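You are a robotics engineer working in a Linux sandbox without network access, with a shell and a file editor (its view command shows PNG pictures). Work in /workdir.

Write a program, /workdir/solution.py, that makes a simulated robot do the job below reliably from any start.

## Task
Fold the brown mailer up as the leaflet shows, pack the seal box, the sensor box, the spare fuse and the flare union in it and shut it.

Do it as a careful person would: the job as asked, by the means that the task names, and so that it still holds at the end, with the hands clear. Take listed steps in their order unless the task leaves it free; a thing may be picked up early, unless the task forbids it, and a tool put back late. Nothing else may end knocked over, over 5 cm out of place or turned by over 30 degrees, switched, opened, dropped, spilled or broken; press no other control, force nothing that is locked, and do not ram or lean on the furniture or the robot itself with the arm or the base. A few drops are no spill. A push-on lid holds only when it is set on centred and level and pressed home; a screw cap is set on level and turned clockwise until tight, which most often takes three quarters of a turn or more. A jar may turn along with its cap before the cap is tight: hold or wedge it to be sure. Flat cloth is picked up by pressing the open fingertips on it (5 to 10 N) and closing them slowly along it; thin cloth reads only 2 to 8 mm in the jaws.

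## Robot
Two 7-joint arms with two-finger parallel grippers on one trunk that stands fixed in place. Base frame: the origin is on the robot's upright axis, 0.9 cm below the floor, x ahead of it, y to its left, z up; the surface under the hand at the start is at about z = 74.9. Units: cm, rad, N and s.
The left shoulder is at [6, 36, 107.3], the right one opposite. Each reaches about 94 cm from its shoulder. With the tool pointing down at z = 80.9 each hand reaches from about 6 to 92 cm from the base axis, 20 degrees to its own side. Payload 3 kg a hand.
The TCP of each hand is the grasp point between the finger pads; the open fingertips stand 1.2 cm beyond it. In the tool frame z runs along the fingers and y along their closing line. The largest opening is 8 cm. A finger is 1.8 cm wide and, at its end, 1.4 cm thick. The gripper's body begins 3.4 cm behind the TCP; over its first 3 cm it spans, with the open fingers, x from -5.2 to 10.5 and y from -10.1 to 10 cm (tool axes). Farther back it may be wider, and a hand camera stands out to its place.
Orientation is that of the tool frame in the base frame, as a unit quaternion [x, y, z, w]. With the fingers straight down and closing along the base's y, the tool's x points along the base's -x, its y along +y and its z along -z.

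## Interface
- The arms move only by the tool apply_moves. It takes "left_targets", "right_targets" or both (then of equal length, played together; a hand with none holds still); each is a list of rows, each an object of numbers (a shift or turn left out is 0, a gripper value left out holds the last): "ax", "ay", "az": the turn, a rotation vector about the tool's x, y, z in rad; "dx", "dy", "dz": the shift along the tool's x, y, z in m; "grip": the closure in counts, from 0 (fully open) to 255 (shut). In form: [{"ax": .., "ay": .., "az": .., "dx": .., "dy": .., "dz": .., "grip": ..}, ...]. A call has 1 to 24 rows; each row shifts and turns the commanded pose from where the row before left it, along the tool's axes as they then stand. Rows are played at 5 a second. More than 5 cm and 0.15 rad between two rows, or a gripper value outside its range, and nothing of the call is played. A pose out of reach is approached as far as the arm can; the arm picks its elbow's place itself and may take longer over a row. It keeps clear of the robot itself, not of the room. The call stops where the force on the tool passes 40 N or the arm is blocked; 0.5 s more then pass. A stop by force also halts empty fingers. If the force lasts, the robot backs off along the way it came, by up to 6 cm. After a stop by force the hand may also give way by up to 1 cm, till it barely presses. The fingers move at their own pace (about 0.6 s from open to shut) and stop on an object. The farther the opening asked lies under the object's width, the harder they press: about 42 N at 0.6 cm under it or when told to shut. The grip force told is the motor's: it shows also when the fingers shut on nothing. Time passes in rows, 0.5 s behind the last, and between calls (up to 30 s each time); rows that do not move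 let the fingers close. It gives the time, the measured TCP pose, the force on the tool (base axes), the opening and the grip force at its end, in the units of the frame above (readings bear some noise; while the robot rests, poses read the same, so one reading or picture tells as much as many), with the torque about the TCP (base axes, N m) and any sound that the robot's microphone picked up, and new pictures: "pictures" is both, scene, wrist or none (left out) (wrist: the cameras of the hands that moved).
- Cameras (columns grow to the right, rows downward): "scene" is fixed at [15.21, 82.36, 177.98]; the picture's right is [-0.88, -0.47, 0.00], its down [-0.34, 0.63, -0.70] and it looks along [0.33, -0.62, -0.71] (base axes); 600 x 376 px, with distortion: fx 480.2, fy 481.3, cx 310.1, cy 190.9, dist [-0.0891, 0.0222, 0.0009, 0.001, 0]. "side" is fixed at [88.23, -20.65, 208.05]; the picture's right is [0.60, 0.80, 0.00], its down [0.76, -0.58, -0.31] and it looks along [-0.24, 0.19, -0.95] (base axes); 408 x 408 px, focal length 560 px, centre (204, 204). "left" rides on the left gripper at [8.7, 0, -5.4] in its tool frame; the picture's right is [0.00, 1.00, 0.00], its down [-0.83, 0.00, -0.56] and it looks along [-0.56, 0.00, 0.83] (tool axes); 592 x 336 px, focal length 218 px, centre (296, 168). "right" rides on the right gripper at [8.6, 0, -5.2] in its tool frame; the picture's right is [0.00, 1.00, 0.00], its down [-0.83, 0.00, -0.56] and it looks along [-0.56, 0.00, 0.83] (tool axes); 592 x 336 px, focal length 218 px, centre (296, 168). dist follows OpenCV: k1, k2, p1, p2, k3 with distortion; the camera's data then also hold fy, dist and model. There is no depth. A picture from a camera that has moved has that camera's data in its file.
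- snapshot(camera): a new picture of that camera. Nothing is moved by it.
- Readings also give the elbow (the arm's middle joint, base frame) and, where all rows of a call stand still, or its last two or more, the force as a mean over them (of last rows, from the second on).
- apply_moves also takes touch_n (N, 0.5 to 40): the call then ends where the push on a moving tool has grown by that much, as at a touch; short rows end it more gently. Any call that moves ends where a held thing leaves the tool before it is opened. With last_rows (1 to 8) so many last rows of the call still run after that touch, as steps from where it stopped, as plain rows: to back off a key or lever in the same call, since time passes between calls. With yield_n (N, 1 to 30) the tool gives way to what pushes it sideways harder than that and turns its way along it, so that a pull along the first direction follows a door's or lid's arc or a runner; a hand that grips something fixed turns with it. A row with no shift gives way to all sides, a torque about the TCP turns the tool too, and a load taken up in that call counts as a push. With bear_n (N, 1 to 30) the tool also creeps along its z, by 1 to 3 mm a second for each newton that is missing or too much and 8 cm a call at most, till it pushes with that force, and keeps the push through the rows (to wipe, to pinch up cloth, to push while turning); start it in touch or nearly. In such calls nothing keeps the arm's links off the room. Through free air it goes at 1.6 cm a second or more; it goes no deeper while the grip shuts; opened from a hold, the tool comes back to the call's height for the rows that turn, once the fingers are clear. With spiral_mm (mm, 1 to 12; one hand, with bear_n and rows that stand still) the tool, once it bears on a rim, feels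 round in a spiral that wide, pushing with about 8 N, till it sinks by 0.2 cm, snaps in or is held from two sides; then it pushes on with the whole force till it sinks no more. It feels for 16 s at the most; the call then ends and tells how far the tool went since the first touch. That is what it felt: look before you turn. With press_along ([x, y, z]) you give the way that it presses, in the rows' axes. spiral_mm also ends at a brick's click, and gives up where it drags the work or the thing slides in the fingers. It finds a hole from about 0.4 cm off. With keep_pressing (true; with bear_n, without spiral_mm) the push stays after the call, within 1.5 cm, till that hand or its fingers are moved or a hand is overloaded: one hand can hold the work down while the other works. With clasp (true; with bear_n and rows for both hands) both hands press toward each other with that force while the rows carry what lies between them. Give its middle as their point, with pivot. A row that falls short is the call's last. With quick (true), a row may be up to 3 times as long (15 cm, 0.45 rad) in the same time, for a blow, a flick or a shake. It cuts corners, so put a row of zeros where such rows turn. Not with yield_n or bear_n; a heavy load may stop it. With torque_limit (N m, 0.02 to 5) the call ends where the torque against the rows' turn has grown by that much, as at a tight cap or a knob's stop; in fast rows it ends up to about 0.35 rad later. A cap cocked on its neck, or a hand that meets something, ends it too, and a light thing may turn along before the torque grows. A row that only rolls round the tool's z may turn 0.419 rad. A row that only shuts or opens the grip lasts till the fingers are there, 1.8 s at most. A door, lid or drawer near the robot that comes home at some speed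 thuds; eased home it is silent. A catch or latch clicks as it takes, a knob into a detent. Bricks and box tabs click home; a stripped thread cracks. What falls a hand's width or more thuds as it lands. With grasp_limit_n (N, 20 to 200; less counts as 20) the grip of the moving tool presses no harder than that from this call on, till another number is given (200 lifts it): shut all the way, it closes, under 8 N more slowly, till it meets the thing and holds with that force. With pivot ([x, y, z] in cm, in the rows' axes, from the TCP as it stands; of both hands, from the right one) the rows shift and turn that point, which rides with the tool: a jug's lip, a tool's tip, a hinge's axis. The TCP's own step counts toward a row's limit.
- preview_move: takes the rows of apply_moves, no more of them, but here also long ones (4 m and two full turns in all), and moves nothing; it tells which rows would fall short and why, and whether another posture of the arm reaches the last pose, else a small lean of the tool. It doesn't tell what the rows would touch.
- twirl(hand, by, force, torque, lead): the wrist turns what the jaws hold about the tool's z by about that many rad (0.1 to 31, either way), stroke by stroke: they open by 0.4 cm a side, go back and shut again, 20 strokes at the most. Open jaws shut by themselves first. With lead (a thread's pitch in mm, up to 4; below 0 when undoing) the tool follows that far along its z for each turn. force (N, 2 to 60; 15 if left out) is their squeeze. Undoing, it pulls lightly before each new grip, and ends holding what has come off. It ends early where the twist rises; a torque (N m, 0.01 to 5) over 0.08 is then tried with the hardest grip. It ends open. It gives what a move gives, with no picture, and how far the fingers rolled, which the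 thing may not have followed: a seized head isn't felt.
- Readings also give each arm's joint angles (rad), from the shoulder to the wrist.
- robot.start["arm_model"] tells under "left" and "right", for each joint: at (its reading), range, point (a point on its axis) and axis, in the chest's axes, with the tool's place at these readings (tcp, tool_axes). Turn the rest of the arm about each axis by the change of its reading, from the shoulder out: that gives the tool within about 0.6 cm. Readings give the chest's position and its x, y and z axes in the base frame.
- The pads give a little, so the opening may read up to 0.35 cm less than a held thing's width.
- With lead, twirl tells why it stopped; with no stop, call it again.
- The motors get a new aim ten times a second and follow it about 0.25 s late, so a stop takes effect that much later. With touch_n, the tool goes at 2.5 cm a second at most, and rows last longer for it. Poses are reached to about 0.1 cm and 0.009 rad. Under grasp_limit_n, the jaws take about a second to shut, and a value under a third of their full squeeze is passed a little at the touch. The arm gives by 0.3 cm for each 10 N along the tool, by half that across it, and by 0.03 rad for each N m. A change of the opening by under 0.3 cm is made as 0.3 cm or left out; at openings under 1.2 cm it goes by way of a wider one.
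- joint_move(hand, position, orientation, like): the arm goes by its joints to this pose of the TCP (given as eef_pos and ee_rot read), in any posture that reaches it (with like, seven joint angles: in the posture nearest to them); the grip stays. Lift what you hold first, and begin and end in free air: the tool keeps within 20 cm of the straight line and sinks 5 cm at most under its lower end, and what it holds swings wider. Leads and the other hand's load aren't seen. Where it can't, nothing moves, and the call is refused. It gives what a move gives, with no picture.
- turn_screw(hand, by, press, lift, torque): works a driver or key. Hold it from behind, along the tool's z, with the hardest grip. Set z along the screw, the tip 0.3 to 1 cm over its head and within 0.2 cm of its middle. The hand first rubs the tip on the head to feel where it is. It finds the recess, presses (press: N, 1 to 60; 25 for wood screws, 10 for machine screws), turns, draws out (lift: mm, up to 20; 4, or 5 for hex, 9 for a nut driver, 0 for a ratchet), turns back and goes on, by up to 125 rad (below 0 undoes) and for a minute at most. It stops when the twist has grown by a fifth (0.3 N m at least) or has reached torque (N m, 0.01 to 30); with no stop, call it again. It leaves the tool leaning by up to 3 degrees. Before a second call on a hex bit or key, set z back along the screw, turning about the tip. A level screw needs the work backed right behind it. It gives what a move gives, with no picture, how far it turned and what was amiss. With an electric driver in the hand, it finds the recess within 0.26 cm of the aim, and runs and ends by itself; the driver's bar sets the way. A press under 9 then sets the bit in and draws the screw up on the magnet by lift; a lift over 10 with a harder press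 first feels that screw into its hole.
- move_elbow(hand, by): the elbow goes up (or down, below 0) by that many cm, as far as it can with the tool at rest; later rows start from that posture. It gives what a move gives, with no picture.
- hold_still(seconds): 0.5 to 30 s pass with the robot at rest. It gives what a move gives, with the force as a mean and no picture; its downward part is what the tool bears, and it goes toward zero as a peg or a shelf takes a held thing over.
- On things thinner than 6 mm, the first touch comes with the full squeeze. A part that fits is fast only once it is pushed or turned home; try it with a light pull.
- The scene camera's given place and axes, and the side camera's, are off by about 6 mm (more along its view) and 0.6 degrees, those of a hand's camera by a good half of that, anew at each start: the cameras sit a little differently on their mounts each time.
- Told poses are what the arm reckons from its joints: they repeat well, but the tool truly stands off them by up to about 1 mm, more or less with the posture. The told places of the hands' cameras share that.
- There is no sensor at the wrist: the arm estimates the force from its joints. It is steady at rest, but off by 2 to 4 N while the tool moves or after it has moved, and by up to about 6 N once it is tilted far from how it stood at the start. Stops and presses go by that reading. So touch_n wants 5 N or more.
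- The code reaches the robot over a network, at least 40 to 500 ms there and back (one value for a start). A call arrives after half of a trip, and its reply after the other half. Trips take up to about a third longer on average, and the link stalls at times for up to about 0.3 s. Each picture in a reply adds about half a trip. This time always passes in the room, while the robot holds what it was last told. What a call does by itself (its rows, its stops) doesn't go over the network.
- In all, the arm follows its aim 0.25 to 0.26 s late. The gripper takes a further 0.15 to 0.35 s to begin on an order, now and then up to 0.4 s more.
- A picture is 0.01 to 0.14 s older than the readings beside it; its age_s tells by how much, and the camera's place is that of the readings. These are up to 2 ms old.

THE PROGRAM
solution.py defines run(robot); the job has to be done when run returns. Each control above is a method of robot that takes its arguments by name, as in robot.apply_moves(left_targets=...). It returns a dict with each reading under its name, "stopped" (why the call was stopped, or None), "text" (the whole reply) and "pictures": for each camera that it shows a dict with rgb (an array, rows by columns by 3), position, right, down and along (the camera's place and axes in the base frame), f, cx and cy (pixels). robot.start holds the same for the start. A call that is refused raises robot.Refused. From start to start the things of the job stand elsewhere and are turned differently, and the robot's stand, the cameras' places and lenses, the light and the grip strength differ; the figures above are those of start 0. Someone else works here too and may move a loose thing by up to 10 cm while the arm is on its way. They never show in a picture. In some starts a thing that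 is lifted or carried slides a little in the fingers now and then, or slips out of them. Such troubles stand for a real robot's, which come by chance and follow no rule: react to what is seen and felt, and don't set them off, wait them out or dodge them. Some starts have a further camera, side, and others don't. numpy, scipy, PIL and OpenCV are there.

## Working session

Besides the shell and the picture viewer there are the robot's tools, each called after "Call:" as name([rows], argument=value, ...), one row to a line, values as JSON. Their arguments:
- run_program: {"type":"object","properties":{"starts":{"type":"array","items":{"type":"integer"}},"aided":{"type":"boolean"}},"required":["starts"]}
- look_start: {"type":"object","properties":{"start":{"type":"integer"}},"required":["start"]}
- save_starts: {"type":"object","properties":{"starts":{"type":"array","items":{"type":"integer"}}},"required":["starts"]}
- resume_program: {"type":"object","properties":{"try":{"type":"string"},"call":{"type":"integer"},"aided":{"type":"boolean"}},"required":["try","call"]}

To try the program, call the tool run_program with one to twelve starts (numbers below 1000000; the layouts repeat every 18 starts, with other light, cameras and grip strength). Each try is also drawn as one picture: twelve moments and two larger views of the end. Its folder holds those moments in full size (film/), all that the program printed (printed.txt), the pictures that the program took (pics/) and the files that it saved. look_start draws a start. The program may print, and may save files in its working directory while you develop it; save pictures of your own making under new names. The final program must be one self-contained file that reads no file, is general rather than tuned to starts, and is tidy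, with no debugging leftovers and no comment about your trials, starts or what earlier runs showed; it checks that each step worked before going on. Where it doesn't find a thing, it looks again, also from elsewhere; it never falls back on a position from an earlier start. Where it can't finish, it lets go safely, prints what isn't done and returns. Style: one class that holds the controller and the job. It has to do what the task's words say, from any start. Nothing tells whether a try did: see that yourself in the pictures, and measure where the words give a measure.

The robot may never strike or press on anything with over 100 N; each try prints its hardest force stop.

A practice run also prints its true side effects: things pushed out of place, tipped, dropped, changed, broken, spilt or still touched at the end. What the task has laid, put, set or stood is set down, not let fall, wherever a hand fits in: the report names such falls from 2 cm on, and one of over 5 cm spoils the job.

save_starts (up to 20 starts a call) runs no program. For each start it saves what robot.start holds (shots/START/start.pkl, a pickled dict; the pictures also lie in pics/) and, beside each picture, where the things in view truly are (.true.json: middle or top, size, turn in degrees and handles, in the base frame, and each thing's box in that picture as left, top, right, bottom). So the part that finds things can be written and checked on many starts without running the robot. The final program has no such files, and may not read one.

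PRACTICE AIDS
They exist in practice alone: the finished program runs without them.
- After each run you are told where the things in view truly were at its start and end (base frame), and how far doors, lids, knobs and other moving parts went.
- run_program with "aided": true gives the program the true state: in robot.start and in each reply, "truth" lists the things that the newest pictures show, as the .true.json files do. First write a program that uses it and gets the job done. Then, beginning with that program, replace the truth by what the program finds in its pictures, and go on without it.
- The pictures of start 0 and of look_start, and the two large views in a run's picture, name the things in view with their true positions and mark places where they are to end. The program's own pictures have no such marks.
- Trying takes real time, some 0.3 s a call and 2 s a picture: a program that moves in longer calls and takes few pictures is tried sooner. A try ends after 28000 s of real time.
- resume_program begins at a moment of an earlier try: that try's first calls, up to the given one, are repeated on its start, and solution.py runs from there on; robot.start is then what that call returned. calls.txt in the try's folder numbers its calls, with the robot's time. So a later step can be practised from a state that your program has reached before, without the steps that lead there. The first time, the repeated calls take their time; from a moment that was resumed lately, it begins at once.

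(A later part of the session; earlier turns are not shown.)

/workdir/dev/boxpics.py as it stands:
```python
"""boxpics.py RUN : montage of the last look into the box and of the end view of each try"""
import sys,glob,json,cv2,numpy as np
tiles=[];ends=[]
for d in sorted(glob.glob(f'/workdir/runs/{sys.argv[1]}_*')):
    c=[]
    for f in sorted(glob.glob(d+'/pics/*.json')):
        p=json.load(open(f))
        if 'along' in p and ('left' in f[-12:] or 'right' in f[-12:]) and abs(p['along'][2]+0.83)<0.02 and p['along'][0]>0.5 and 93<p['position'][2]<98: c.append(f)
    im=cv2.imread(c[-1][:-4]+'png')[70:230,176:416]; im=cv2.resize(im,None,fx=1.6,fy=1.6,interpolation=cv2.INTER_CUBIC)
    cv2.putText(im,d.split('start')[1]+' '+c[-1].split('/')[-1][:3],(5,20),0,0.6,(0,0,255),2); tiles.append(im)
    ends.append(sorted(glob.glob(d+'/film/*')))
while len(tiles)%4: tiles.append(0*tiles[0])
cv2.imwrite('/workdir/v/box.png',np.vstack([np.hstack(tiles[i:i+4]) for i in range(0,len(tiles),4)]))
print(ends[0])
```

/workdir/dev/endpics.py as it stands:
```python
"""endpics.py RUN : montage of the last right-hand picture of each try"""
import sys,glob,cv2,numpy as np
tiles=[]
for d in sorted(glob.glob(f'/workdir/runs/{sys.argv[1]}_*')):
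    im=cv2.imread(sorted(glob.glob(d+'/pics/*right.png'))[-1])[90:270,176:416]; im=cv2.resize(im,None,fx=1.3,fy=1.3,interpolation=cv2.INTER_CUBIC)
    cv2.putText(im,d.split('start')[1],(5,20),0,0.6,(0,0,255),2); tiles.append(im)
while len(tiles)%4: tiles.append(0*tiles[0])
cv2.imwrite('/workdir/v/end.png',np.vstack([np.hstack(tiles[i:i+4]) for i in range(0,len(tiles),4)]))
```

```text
truly, at the end (base frame, cm): brown mailer middle [54.6, 3.6, 74.2], turned -90.0 degrees; seal box middle [54.8, 8.9, 75.4], turned -1.0 degrees; brown mailer inside top [55.0, 3.6, 74.4], turned -90.0 degrees; sensor box middle [54.9, 0.7, 75.3], turned 1.0 degrees; spare fuse middle [55.3, 4.5, 75.6], turned -180.0 degrees; flare union middle [54.7, -2.6, 75.4], turned -179.0 degrees; brown mailer left wall top middle [54.6, 13.1, 80.2], turned to 88.1 degrees (shut 90.0, open 0.0); brown mailer right wall top middle [54.5, -5.9, 80.2], turned to 88.7 degrees (shut 90.0, open 0.0); brown mailer left outer wall middle [54.6, 13.5, 77.2], turned to 89.5 degrees (shut 90.0, open 0.0); brown mailer left lid wing middle [54.6, 12.1, 77.8], turned to 96.3 degrees (shut 90.0, open 0.0); brown mailer left inner wall middle [54.6, 12.8, 77.3], turned to 91.2 degrees (shut 90.0, open 0.0); brown mailer left front ear middle [51.4, 13.1, 77.1], turned to 89.5 degrees (shut 90.0, open 0.0); brown mailer left back ear middle [57.7, 13.1, 77.0], turned to 89.5 degrees (shut 90.0, open 0.0); brown mailer right outer wall middle [54.5, -6.2, 77.2], turned to 89.5 degrees (shut 90.0, open 0.0); brown mailer right lid wing middle [54.6, -4.8, 77.8], turned to 96.6 degrees (shut 90.0, open 0.0); brown mailer right inner wall middle [54.5, -5.5, 77.3], turned to 90.6 degrees (shut 90.0, open 0.0)
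truly, parts that move: brown mailer tuck flap turns from 90 (shut) to 0 (open) degrees: -0 at the start, -2.7 to 108.4 on the way, 88.3 at the end; brown mailer lid turns from 90 (shut) to 0 (open) degrees: -0 at the start, -39.7 to 91.3 on the way, 91.3 at the end; brown mailer right lid wing turns from 90 (shut) to 0 (open) degrees: 0 at the start, 0 to 172 on the way, 96.6 at the end; brown mailer front wall turns from 90 (shut) to 0 (open) degrees: 0 at the start, 0 to 157 on the way, 89.3 at the end; brown mailer left lid wing turns from 90 (shut) to 0 (open) degrees: 0 at the start, 0 to 172 on the way, 96.3 at the end; brown mailer left front ear turns from 90 (shut) to 0 (open) degrees: -0 at the start, -63.3 to 151.4 on the way, 89.5 at the end; brown mailer right front ear turns from 90 (shut) to 0 (open) degrees: -0 at the start, -65.9 to 151.7 on the way, 89.5 at the end; brown mailer back wall turns from 90 (shut) to 0 (open) degrees: -0 at the start, -0 to 154.8 on the way, 91.1 at the end
The mailer is folded, packed and shut.

start 306: the program ran to its end; ended at 899 s after 463 calls; force stops 0; side effects: none; picture: runs/051_start306/film.png
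truly, at the start (base frame, cm): brown mailer middle [43.8, -5.4, 75.0], turned -80.0 degrees; seal box middle [59.6, 18.1, 75.8], turned 28.0 degrees; brown mailer inside top [44.2, -5.3, 75.2], turned -80.0 degrees; sensor box middle [56.8, 30.5, 75.8], turned -178.0 degrees; spare fuse middle [64.4, -35.0, 76.1], turned -64.0 degrees; flare union middle [60.7, -22.6, 75.8], turned 119.0 degrees; brown mailer right back ear middle [54.2, -15.8, 75.0], turned to 0.0 degrees (shut 90.0, open 0.0); brown mailer right inner wall middle [47.1, -24.4, 75.0], turned to 0.0 degrees (shut 90.0, open 0.0); brown mailer right wall top middle [46.5, -21.3, 75.0], turned to 0.0 degrees (shut 90.0, open 0.0); brown mailer right outer wall middle [46.0, -18.0, 75.0], turned to -0.0 degrees (shut 90.0, open 0.0); brown mailer right lid wing middle [62.5, -13.2, 75.0], turned to 0.0 degrees (shut 90.0, open 0.0); brown mailer left lid wing middle [58.9, 8.2, 75.0], turned to 0.0 degrees (shut 90.0, open 0.0); brown mailer left back ear middle [50.1, 7.8, 75.0], turned to 0.0 degrees (shut 90.0, open 0.0); brown mailer left inner wall middle [40.6, 13.6, 75.0], turned to 0.0 degrees (shut 90.0, open 0.0); brown mailer back wall middle [52.3, -4.0, 75.0], turned to -0.0 degrees (shut 90.0, open 0.0); brown mailer left wall top middle [41.1, 10.5, 75.0], turned to 0.0 degrees (shut 90.0, open 0.0)
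truly, at the end (base frame, cm): brown mailer middle [54.8, -1.2, 75.0], turned -89.0 degrees; seal box middle [55.5, 4.1, 76.1], turned 1.0 degrees; brown mailer inside top [55.2, -1.2, 75.2], turned -89.0 degrees; sensor box middle [55.5, -4.0, 76.1], turned -179.0 degrees; spare fuse middle [55.0, -0.3, 76.4], turned 1.0 degrees; flare union middle [55.5, -7.4, 76.1], turned -180.0 degrees; brown mailer right wall top middle [55.0, -10.7, 80.9], turned to 88.6 degrees (shut 90.0, open 0.0); brown mailer left wall top middle [54.7, 8.4, 80.9], turned to 87.8 degrees (shut 90.0, open 0.0); brown mailer right outer wall middle [55.0, -11.0, 78.0], turned to 89.5 degrees (shut 90.0, open 0.0); brown mailer right lid wing middle [55.0, -9.7, 78.5], turned to 95.3 degrees (shut 90.0, open 0.0); brown mailer right front ear middle [51.8, -10.7, 77.9], turned to 89.5 degrees (shut 90.0, open 0.0); brown mailer right inner wall middle [55.0, -10.3, 78.0], turned to 90.7 degrees (shut 90.0, open 0.0); brown mailer left outer wall middle [54.7, 8.7, 78.0], turned to 89.5 degrees (shut 90.0, open 0.0); brown mailer right back ear middle [58.1, -10.6, 77.8], turned to 89.5 degrees (shut 90.0, open 0.0); brown mailer left lid wing middle [54.8, 7.4, 78.5], turned to 94.8 degrees (shut 90.0, open 0.0); brown mailer left inner wall middle [54.7, 8.0, 78.1], turned to 91.5 degrees (shut 90.0, open 0.0)
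truly, parts that move: brown mailer right back ear turns from 90 (shut) to 0 (open) degrees: 0 at the start, -53.5 to 152.1 on the way, 89.5 at the end; brown mailer right inner wall turns from 90 (shut) to 0 (open) degrees: 0 at the start, 0 to 104.7 on the way, 90.7 at the end; brown mailer right wall top turns from 90 (shut) to 0 (open) degrees: 0 at the start, -0.1 to 99.1 on the way, 88.6 at the end; brown mailer right outer wall turns from 90 (shut) to 0 (open) degrees: -0 at the start, -0 to 90.5 on the way, 89.5 at the end; brown mailer right lid wing turns from 90 (shut) to 0 (open) degrees: 0 at the start, 0 to 172 on the way, 95.3 at the end; brown mailer left lid wing turns from 90 (shut) to 0 (open) degrees: 0 at the start, 0 to 172 on the way, 94.8 at the end; brown mailer left back ear turns from 90 (shut) to 0 (open) degrees: 0 at the start, -53.5 to 153.2 on the way, 89.5 at the end; brown mailer left inner wall turns from 90 (shut) to 0 (open) degrees: 0 at the start, 0 to 109.8 on the way, 91.5 at the end
The mailer is folded, packed and shut.

start 307: the program ran to its end; ended at 934 s after 441 calls; force stops 1, the hardest at 40 N; side effects: none; picture: runs/051_start307/film.png
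truly, at the start (base frame, cm): brown mailer middle [54.2, 0.3, 73.7], turned -102.0 degrees; seal box middle [49.9, 41.9, 74.5], turned -70.0 degrees; brown mailer inside top [54.6, 0.3, 73.8], turned -102.0 degrees; sensor box middle [45.8, 23.8, 74.4], turned 123.0 degrees; spare fuse middle [39.8, -20.0, 74.7], turned -58.0 degrees; flare union middle [62.8, -25.7, 74.4], turned 22.0 degrees; brown mailer left front ear middle [48.4, 13.8, 73.7], turned to -0.0 degrees (shut 90.0, open 0.0); brown mailer left wall top middle [57.5, 16.1, 73.7], turned to 0.0 degrees (shut 90.0, open 0.0); brown mailer left inner wall middle [58.2, 19.2, 73.7], turned to 0.0 degrees (shut 90.0, open 0.0); brown mailer left outer wall middle [56.8, 12.9, 73.7], turned to -0.0 degrees (shut 90.0, open 0.0); brown mailer right inner wall middle [50.3, -18.6, 73.7], turned to 0.0 degrees (shut 90.0, open 0.0); brown mailer right wall top middle [50.9, -15.4, 73.7], turned to 0.0 degrees (shut 90.0, open 0.0); brown mailer right back ear middle [60.1, -13.1, 73.7], turned to 0.0 degrees (shut 90.0, open 0.0); brown mailer right outer wall middle [51.6, -12.2, 73.7], turned to -0.0 degrees (shut 90.0, open 0.0); brown mailer front wall middle [45.8, 2.1, 73.7], turned to 0.0 degrees (shut 90.0, open 0.0); brown mailer right lid wing middle [68.8, -13.8, 73.7], turned to 0.0 degrees (shut 90.0, open 0.0)
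truly, at the end (base frame, cm): brown mailer middle [55.0, 0.4, 73.7], turned -91.0 degrees; seal box middle [55.5, 5.6, 74.8], turned -1.0 degrees; brown mailer inside top [55.4, 0.4, 73.8], turned -91.0 degrees; sensor box middle [55.5, -2.1, 74.7], turned 179.0 degrees; spare fuse middle [55.6, 1.9, 75.0], turned -1.0 degrees; flare union middle [55.4, -5.7, 74.7], turned 0.0 degrees; brown mailer left wall top middle [55.1, 9.9, 79.6], turned to 88.0 degrees (shut 90.0, open 0.0); brown mailer right wall top middle [54.9, -9.1, 79.6], turned to 88.5 degrees (shut 90.0, open 0.0); brown mailer left outer wall middle [55.1, 10.3, 76.7], turned to 89.5 degrees (shut 90.0, open 0.0); brown mailer right outer wall middle [54.9, -9.4, 76.7], turned to 89.5 degrees (shut 90.0, open 0.0); brown mailer right lid wing middle [55.0, -8.1, 77.2], turned to 94.9 degrees (shut 90.0, open 0.0); brown mailer left lid wing middle [55.1, 8.9, 77.2], turned to 96.8 degrees (shut 90.0, open 0.0); brown mailer left front ear middle [51.9, 10.0, 76.6], turned to 89.5 degrees (shut 90.0, open 0.0); brown mailer left inner wall middle [55.1, 9.6, 76.7], turned to 91.3 degrees (shut 90.0, open 0.0); brown mailer right inner wall middle [54.9, -8.7, 76.7], turned to 90.8 degrees (shut 90.0, open 0.0); brown mailer right front ear middle [51.7, -9.1, 76.6], turned to 89.5 degrees (shut 90.0, open 0.0)
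truly, parts that move: brown mailer left front ear turns from 90 (shut) to 0 (open) degrees: -0 at the start, -63.6 to 151.5 on the way, 89.5 at the end; brown mailer left wall top turns from 90 (shut) to 0 (open) degrees: 0 at the start, -0.2 to 97.8 on the way, 88 at the end; brown mailer left inner wall turns from 90 (shut) to 0 (open) degrees: 0 at the start, 0 to 110.3 on the way, 91.3 at the end; brown mailer left outer wall turns from 90 (shut) to 0 (open) degrees: -0 at the start, -0 to 90.5 on the way, 89.5 at the end; brown mailer right inner wall turns from 90 (shut) to 0 (open) degrees: 0 at the start, -0.1 to 108 on the way, 90.8 at the end; brown mailer right wall top turns from 90 (shut) to 0 (open) degrees: 0 at the start, 0 to 99.5 on the way, 88.5 at the end; brown mailer right back ear turns from 90 (shut) to 0 (open) degrees: 0 at the start, -52.8 to 151.4 on the way, 89.5 at the end; brown mailer right outer wall turns from 90 (shut) to 0 (open) degrees: -0 at the start, -0 to 90.5 on the way, 89.5 at the end
The mailer is folded, packed and shut.

start 308: the program ran to its end; ended at 1102 s after 473 calls; force stops 0; side effects: none; picture: runs/051_start308/film.png
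truly, at the start (base frame, cm): brown mailer middle [65.0, 10.3, 74.9], turned 62.0 degrees; seal box middle [47.2, 38.8, 75.7], turned -83.0 degrees; brown mailer inside top [64.6, 10.4, 75.1], turned 62.0 degrees; sensor box middle [66.3, 49.9, 75.7], turned -21.0 degrees; spare fuse middle [65.0, -21.3, 76.0], turned 27.0 degrees; flare union middle [42.9, -22.8, 75.7], turned -54.0 degrees; brown mailer left inner wall middle [56.0, -6.9, 74.9], turned to 0.0 degrees (shut 90.0, open 0.0); brown mailer left wall top middle [57.5, -4.0, 74.9], turned to 0.0 degrees (shut 90.0, open 0.0); brown mailer left outer wall middle [59.0, -1.1, 74.9], turned to -0.0 degrees (shut 90.0, open 0.0); brown mailer left back ear middle [51.9, 3.6, 74.9], turned to 0.0 degrees (shut 90.0, open 0.0); brown mailer right lid wing middle [54.8, 27.8, 74.9], turned to 0.0 degrees (shut 90.0, open 0.0); brown mailer left front ear middle [66.9, -4.3, 74.9], turned to -0.0 degrees (shut 90.0, open 0.0); brown mailer left lid wing middle [44.7, 8.6, 74.9], turned to 0.0 degrees (shut 90.0, open 0.0); brown mailer tuck flap middle [42.7, 21.9, 74.9], turned to -0.0 degrees (shut 90.0, open 0.0); brown mailer right back ear middle [63.0, 24.8, 74.9], turned to 0.0 degrees (shut 90.0, open 0.0); brown mailer lid middle [49.9, 18.2, 74.9], turned to -0.0 degrees (shut 90.0, open 0.0)
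truly, at the end (base frame, cm): brown mailer middle [54.8, 1.1, 74.9], turned -90.0 degrees; seal box middle [55.2, 6.3, 76.0], turned 0.0 degrees; brown mailer inside top [55.2, 1.1, 75.1], turned -90.0 degrees; sensor box middle [55.2, -1.6, 76.0], turned 0.0 degrees; spare fuse middle [55.5, 2.4, 76.3], turned 0.0 degrees; flare union middle [55.1, -5.0, 76.0], turned 1.0 degrees; brown mailer left wall top middle [54.9, 10.6, 80.9], turned to 87.7 degrees (shut 90.0, open 0.0); brown mailer right wall top middle [54.8, -8.4, 80.9], turned to 88.8 degrees (shut 90.0, open 0.0); brown mailer left outer wall middle [54.9, 10.9, 77.9], turned to 89.5 degrees (shut 90.0, open 0.0); brown mailer left lid wing middle [54.9, 9.5, 78.5], turned to 96.3 degrees (shut 90.0, open 0.0); brown mailer left inner wall middle [54.9, 10.2, 78.0], turned to 91.6 degrees (shut 90.0, open 0.0); brown mailer left front ear middle [51.7, 10.6, 77.8], turned to 89.5 degrees (shut 90.0, open 0.0); brown mailer right outer wall middle [54.8, -8.8, 77.9], turned to 89.5 degrees (shut 90.0, open 0.0); brown mailer left back ear middle [58.0, 10.6, 77.7], turned to 89.5 degrees (shut 90.0, open 0.0); brown mailer right lid wing middle [54.9, -7.4, 78.5], turned to 96.4 degrees (shut 90.0, open 0.0); brown mailer right inner wall middle [54.8, -8.1, 78.0], turned to 90.5 degrees (shut 90.0, open 0.0)
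truly, parts that move: brown mailer left inner wall turns from 90 (shut) to 0 (open) degrees: 0 at the start, 0 to 111.4 on the way, 91.6 at the end; brown mailer left wall top turns from 90 (shut) to 0 (open) degrees: 0 at the start, -0.2 to 89.2 on the way, 87.7 at the end; brown mailer left outer wall turns from 90 (shut) to 0 (open) degrees: -0 at the start, -0 to 90.5 on the way, 89.5 at the end; brown mailer left back ear turns from 90 (shut) to 0 (open) degrees: 0 at the start, -54.2 to 151.2 on the way, 89.5 at the end; brown mailer right lid wing turns from 90 (shut) to 0 (open) degrees: 0 at the start, 0 to 172 on the way, 96.4 at the end; brown mailer left front ear turns from 90 (shut) to 0 (open) degrees: -0 at the start, -63.3 to 149.4 on the way, 89.5 at the end; brown mailer left lid wing turns from 90 (shut) to 0 (open) degrees: 0 at the start, 0 to 172 on the way, 96.3 at the end; brown mailer tuck flap turns from 90 (shut) to 0 (open) degrees: -0 at the start, -2.6 to 109.2 on the way, 88.2 at the end
While trying to pack the parts: stopped in row 4 (left hand): the held thing left the tool; the commanded pose is now the measured one
The mailer is folded, packed and shut.

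start 309: the program ran to its end; ended at 855 s after 433 calls; force stops 0; side effects: none; picture: runs/051_start309/film.png
truly, at the start (base frame, cm): brown mailer middle [54.8, 4.7, 74.9], turned -79.0 degrees; seal box middle [71.0, 32.1, 75.7], turned 94.0 degrees; brown mailer inside top [55.2, 4.8, 75.1], turned -79.0 degrees; sensor box middle [61.3, 31.8, 75.7], turned 139.0 degrees; spare fuse middle [48.9, -26.6, 76.0], turned 58.0 degrees; flare union middle [68.4, -32.4, 75.7], turned 119.0 degrees; brown mailer right inner wall middle [58.3, -14.2, 74.9], turned to 0.0 degrees (shut 90.0, open 0.0); brown mailer left inner wall middle [51.2, 23.7, 74.9], turned to 0.0 degrees (shut 90.0, open 0.0); brown mailer left wall top middle [51.8, 20.5, 74.9], turned to 0.0 degrees (shut 90.0, open 0.0); brown mailer right wall top middle [57.7, -11.1, 74.9], turned to 0.0 degrees (shut 90.0, open 0.0); brown mailer left outer wall middle [52.4, 17.3, 74.9], turned to -0.0 degrees (shut 90.0, open 0.0); brown mailer left back ear middle [60.9, 18.1, 74.9], turned to 0.0 degrees (shut 90.0, open 0.0); brown mailer right outer wall middle [57.1, -7.8, 74.9], turned to -0.0 degrees (shut 90.0, open 0.0); brown mailer right front ear middle [48.7, -8.6, 74.9], turned to -0.0 degrees (shut 90.0, open 0.0); brown mailer left lid wing middle [69.6, 18.6, 74.9], turned to 0.0 degrees (shut 90.0, open 0.0); brown mailer left front ear middle [44.2, 15.0, 74.9], turned to -0.0 degrees (shut 90.0, open 0.0)
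truly, at the end (base frame, cm): brown mailer middle [54.9, -0.2, 74.9], turned -89.0 degrees; seal box middle [55.3, 5.0, 76.0], turned -180.0 degrees; brown mailer inside top [55.3, -0.2, 75.1], turned -89.0 degrees; sensor box middle [55.4, -2.8, 76.0], turned -180.0 degrees; spare fuse middle [55.6, 1.2, 76.3], turned 1.0 degrees; brown mailer right wall top middle [55.0, -9.7, 80.8], turned to 88.9 degrees (shut 90.0, open 0.0); brown mailer left wall top middle [54.8, 9.4, 80.8], turned to 88.1 degrees (shut 90.0, open 0.0); brown mailer right outer wall middle [55.0, -10.0, 77.9], turned to 89.5 degrees (shut 90.0, open 0.0); brown mailer left outer wall middle [54.8, 9.7, 77.9], turned to 89.5 degrees (shut 90.0, open 0.0); brown mailer right lid wing middle [55.0, -8.7, 78.4], turned to 95.7 degrees (shut 90.0, open 0.0); brown mailer right inner wall middle [55.0, -9.3, 77.9], turned to 90.4 degrees (shut 90.0, open 0.0); brown mailer right front ear middle [51.8, -9.7, 77.8], turned to 89.5 degrees (shut 90.0, open 0.0); brown mailer left lid wing middle [54.9, 8.3, 78.4], turned to 96.2 degrees (shut 90.0, open 0.0); brown mailer left inner wall middle [54.8, 9.0, 78.0], turned to 91.2 degrees (shut 90.0, open 0.0); brown mailer left front ear middle [51.6, 9.3, 77.8], turned to 89.5 degrees (shut 90.0, open 0.0); brown mailer right back ear middle [58.1, -9.6, 77.7], turned to 89.5 degrees (shut 90.0, open 0.0)
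truly, parts that move: brown mailer right inner wall turns from 90 (shut) to 0 (open) degrees: 0 at the start, 0 to 105 on the way, 90.4 at the end; brown mailer left inner wall turns from 90 (shut) to 0 (open) degrees: 0 at the start, 0 to 109.5 on the way, 91.2 at the end; brown mailer left wall top turns from 90 (shut) to 0 (open) degrees: 0 at the start, -0.3 to 99.2 on the way, 88.1 at the end; brown mailer right wall top turns from 90 (shut) to 0 (open) degrees: 0 at the start, 0 to 99.2 on the way, 88.9 at the end; brown mailer left outer wall turns from 90 (shut) to 0 (open) degrees: -0 at the start, -0 to 90.5 on the way, 89.5 at the end; brown mailer left back ear turns from 90 (shut) to 0 (open) degrees: 0 at the start, -52.3 to 151.5 on the way, 89.5 at the end; brown mailer right outer wall turns from 90 (shut) to 0 (open) degrees: -0 at the start, -0 to 90.5 on the way, 89.5 at the end; brown mailer right front ear turns from 90 (shut) to 0 (open) degrees: -0 at the start, -65 to 149.8 on the way, 89.5 at the end
The mailer is folded, packed and shut.

start 310: the program ran to its end; ended at 951 s after 475 calls; force stops 0; side effects: none; picture: runs/051_start310/film.png
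truly, at the start (base frame, cm): brown mailer middle [59.9, -0.8, 75.0], turned -132.0 degrees; seal box middle [51.6, 22.5, 75.8], turned -101.0 degrees; brown mailer inside top [60.2, -1.1, 75.2], turned -132.0 degrees; sensor box middle [72.9, 31.1, 75.8], turned 154.0 degrees; spare fuse middle [40.5, -35.4, 76.1], turned 73.0 degrees; flare union middle [53.9, -31.5, 75.8], turned 133.0 degrees; brown mailer right back ear middle [58.1, -15.4, 75.0], turned to 0.0 degrees (shut 90.0, open 0.0); brown mailer right wall top middle [49.1, -12.7, 75.0], turned to 0.0 degrees (shut 90.0, open 0.0); brown mailer right inner wall middle [46.9, -15.1, 75.0], turned to 0.0 degrees (shut 90.0, open 0.0); brown mailer right outer wall middle [51.3, -10.3, 75.0], turned to -0.0 degrees (shut 90.0, open 0.0); brown mailer right lid wing middle [65.3, -20.4, 75.0], turned to 0.0 degrees (shut 90.0, open 0.0); brown mailer back wall middle [66.3, -6.7, 75.0], turned to -0.0 degrees (shut 90.0, open 0.0); brown mailer right front ear middle [45.6, -4.0, 75.0], turned to -0.0 degrees (shut 90.0, open 0.0); brown mailer lid middle [72.5, -12.3, 75.0], turned to -0.0 degrees (shut 90.0, open 0.0); brown mailer left front ear middle [61.8, 13.7, 75.0], turned to -0.0 degrees (shut 90.0, open 0.0); brown mailer tuck flap middle [78.5, -17.8, 75.0], turned to -0.0 degrees (shut 90.0, open 0.0)
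truly, at the end (base frame, cm): brown mailer middle [55.0, -2.9, 75.0], turned -90.0 degrees; seal box middle [55.5, 2.3, 76.1], turned 178.0 degrees; brown mailer inside top [55.4, -2.9, 75.2], turned -90.0 degrees; sensor box middle [55.2, -5.6, 76.1], turned 179.0 degrees; spare fuse middle [55.5, -1.9, 76.4], turned 0.0 degrees; brown mailer right wall top middle [55.0, -12.4, 81.0], turned to 88.8 degrees (shut 90.0, open 0.0); brown mailer left wall top middle [55.0, 6.6, 81.0], turned to 88.4 degrees (shut 90.0, open 0.0); brown mailer right outer wall middle [55.0, -12.8, 78.0], turned to 89.5 degrees (shut 90.0, open 0.0); brown mailer right lid wing middle [55.0, -11.4, 78.6], turned to 95.9 degrees (shut 90.0, open 0.0); brown mailer right inner wall middle [55.0, -12.1, 78.1], turned to 90.5 degrees (shut 90.0, open 0.0); brown mailer right front ear middle [51.8, -12.4, 77.9], turned to 89.5 degrees (shut 90.0, open 0.0); brown mailer right back ear middle [58.1, -12.4, 77.8], turned to 89.5 degrees (shut 90.0, open 0.0); brown mailer left outer wall middle [55.0, 6.9, 78.0], turned to 89.5 degrees (shut 90.0, open 0.0); brown mailer left lid wing middle [55.0, 5.6, 78.6], turned to 95.9 degrees (shut 90.0, open 0.0); brown mailer left inner wall middle [55.0, 6.2, 78.1], turned to 90.9 degrees (shut 90.0, open 0.0); brown mailer left front ear middle [51.8, 6.6, 77.9], turned to 89.5 degrees (shut 90.0, open 0.0)
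truly, parts that move: brown mailer right back ear turns from 90 (shut) to 0 (open) degrees: 0 at the start, -52.6 to 151.8 on the way, 89.5 at the end; brown mailer right wall top turns from 90 (shut) to 0 (open) degrees: 0 at the start, 0 to 99.2 on the way, 88.8 at the end; brown mailer right inner wall turns from 90 (shut) to 0 (open) degrees: 0 at the start, -0.1 to 104.9 on the way, 90.5 at the end; brown mailer right outer wall turns from 90 (shut) to 0 (open) degrees: -0 at the start, -0 to 90.5 on the way, 89.5 at the end; brown mailer right lid wing turns from 90 (shut) to 0 (open) degrees: 0 at the start, 0 to 172 on the way, 95.9 at the end; brown mailer back wall turns from 90 (shut) to 0 (open) degrees: -0 at the start, -0 to 154.3 on the way, 91 at the end; brown mailer right front ear turns from 90 (shut) to 0 (open) degrees: -0 at the start, -65.6 to 148.9 on the way, 89.5 at the end; brown mailer lid turns from 90 (shut) to 0 (open) degrees: -0 at the start, -39.9 to 91.4 on the way, 91.4 at the end
While trying to clear the table: it found no way there; nothing moved
While trying to pack the parts: stopped in row 5 (left hand): the held thing left the tool; the commanded pose is now the measured one
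The mailer is folded, packed and shut.

start 311: the program ran to its end; ended at 1070 s after 469 calls; force stops 0; side effects: none; picture: runs/051_start311/film.png
truly, at the start (base frame, cm): brown mailer middle [63.0, -6.2, 74.3], turned -131.0 degrees; seal box middle [79.9, 16.4, 75.0], turned -108.0 degrees; brown mailer inside top [63.3, -6.5, 74.5], turned -131.0 degrees; sensor box middle [60.1, 16.1, 75.0], turned 144.0 degrees; spare fuse middle [54.9, -34.6, 75.4], turned -84.0 degrees; flare union middle [70.9, -35.7, 75.2], turned -146.0 degrees; brown mailer right inner wall middle [50.2, -20.7, 74.3], turned to 0.0 degrees (shut 90.0, open 0.0); brown mailer right wall top middle [52.3, -18.3, 74.3], turned to 0.0 degrees (shut 90.0, open 0.0); brown mailer left front ear middle [64.6, 8.4, 74.3], turned to -0.0 degrees (shut 90.0, open 0.0); brown mailer left wall top middle [73.6, 5.9, 74.3], turned to 0.0 degrees (shut 90.0, open 0.0); brown mailer left inner wall middle [75.8, 8.3, 74.3], turned to 0.0 degrees (shut 90.0, open 0.0); brown mailer left outer wall middle [71.4, 3.4, 74.3], turned to -0.0 degrees (shut 90.0, open 0.0); brown mailer right back ear middle [61.4, -20.8, 74.3], turned to 0.0 degrees (shut 90.0, open 0.0); brown mailer right outer wall middle [54.5, -15.8, 74.3], turned to -0.0 degrees (shut 90.0, open 0.0); brown mailer right lid wing middle [68.6, -25.7, 74.3], turned to 0.0 degrees (shut 90.0, open 0.0); brown mailer front wall middle [56.5, -0.5, 74.3], turned to 0.0 degrees (shut 90.0, open 0.0)
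truly, at the end (base frame, cm): brown mailer middle [57.3, -1.8, 74.3], turned -90.0 degrees; seal box middle [57.8, 3.5, 75.3], turned 180.0 degrees; brown mailer inside top [57.7, -1.8, 74.5], turned -90.0 degrees; sensor box middle [57.6, -4.8, 75.3], turned 180.0 degrees; spare fuse middle [58.2, -0.6, 75.7], turned 0.0 degrees; flare union middle [57.9, -8.0, 75.5], turned 179.0 degrees; brown mailer right wall top middle [57.2, -11.3, 80.2], turned to 88.0 degrees (shut 90.0, open 0.0); brown mailer left wall top middle [57.3, 7.8, 80.2], turned to 89.5 degrees (shut 90.0, open 0.0); brown mailer right outer wall middle [57.2, -11.6, 77.3], turned to 89.5 degrees (shut 90.0, open 0.0); brown mailer right lid wing middle [57.3, -10.2, 77.8], turned to 96.9 degrees (shut 90.0, open 0.0); brown mailer right inner wall middle [57.2, -10.9, 77.4], turned to 91.3 degrees (shut 90.0, open 0.0); brown mailer right front ear middle [54.1, -11.3, 77.2], turned to 89.5 degrees (shut 90.0, open 0.0); brown mailer right back ear middle [60.3, -11.3, 77.1], turned to 89.5 degrees (shut 90.0, open 0.0); brown mailer left outer wall middle [57.3, 8.1, 77.3], turned to 89.5 degrees (shut 90.0, open 0.0); brown mailer left lid wing middle [57.3, 6.7, 77.8], turned to 96.1 degrees (shut 90.0, open 0.0); brown mailer left inner wall middle [57.3, 7.4, 77.3], turned to 89.8 degrees (shut 90.0, open 0.0)
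truly, parts that move: brown mailer right inner wall turns from 90 (shut) to 0 (open) degrees: 0 at the start, -0.1 to 110.3 on the way, 91.3 at the end; brown mailer right wall top turns from 90 (shut) to 0 (open) degrees: 0 at the start, -0.1 to 99.1 on the way, 88 at the end; brown mailer left front ear turns from 90 (shut) to 0 (open) degrees: -0 at the start, -63.4 to 151.1 on the way, 89.5 at the end; brown mailer left wall top turns from 90 (shut) to 0 (open) degrees: 0 at the start, -0.3 to 99.2 on the way, 89.5 at the end; brown mailer left inner wall turns from 90 (shut) to 0 (open) degrees: 0 at the start, -0.1 to 103.2 on the way, 89.8 at the end; brown mailer left outer wall turns from 90 (shut) to 0 (open) degrees: -0 at the start, -0 to 90.5 on the way, 89.5 at the end; brown mailer right back ear turns from 90 (shut) to 0 (open) degrees: 0 at the start, -52.1 to 149.4 on the way, 89.5 at the end; brown mailer right outer wall turns from 90 (shut) to 0 (open) degrees: -0 at the start, -0 to 90.5 on the way, 89.5 at the end
While trying to lock the left side: the side flap has not come up
The mailer is folded, packed and shut.
```

```bash
cd /workdir && python dev/boxpics.py 051 && python dev/endpics.py 051
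```

```text
['/workdir/runs/051_start300/film/00_0s.png', '/workdir/runs/051_start300/film/01_40s.png', '/workdir/runs/051_start300/film/02_76s.png', '/workdir/runs/051_start300/film/03_99s.png', '/workdir/runs/051_start300/film/04_147s.png', '/workdir/runs/051_start300/film/05_217s.png', '/workdir/runs/051_start300/film/06_306s.png', '/workdir/runs/051_start300/film/07_434s.png', '/workdir/runs/051_start300/film/08_621s.png', '/workdir/runs/051_start300/film/09_729s.png', '/workdir/runs/051_start300/film/10_855s.png', '/workdir/runs/051_start300/film/11_969s.png']
```

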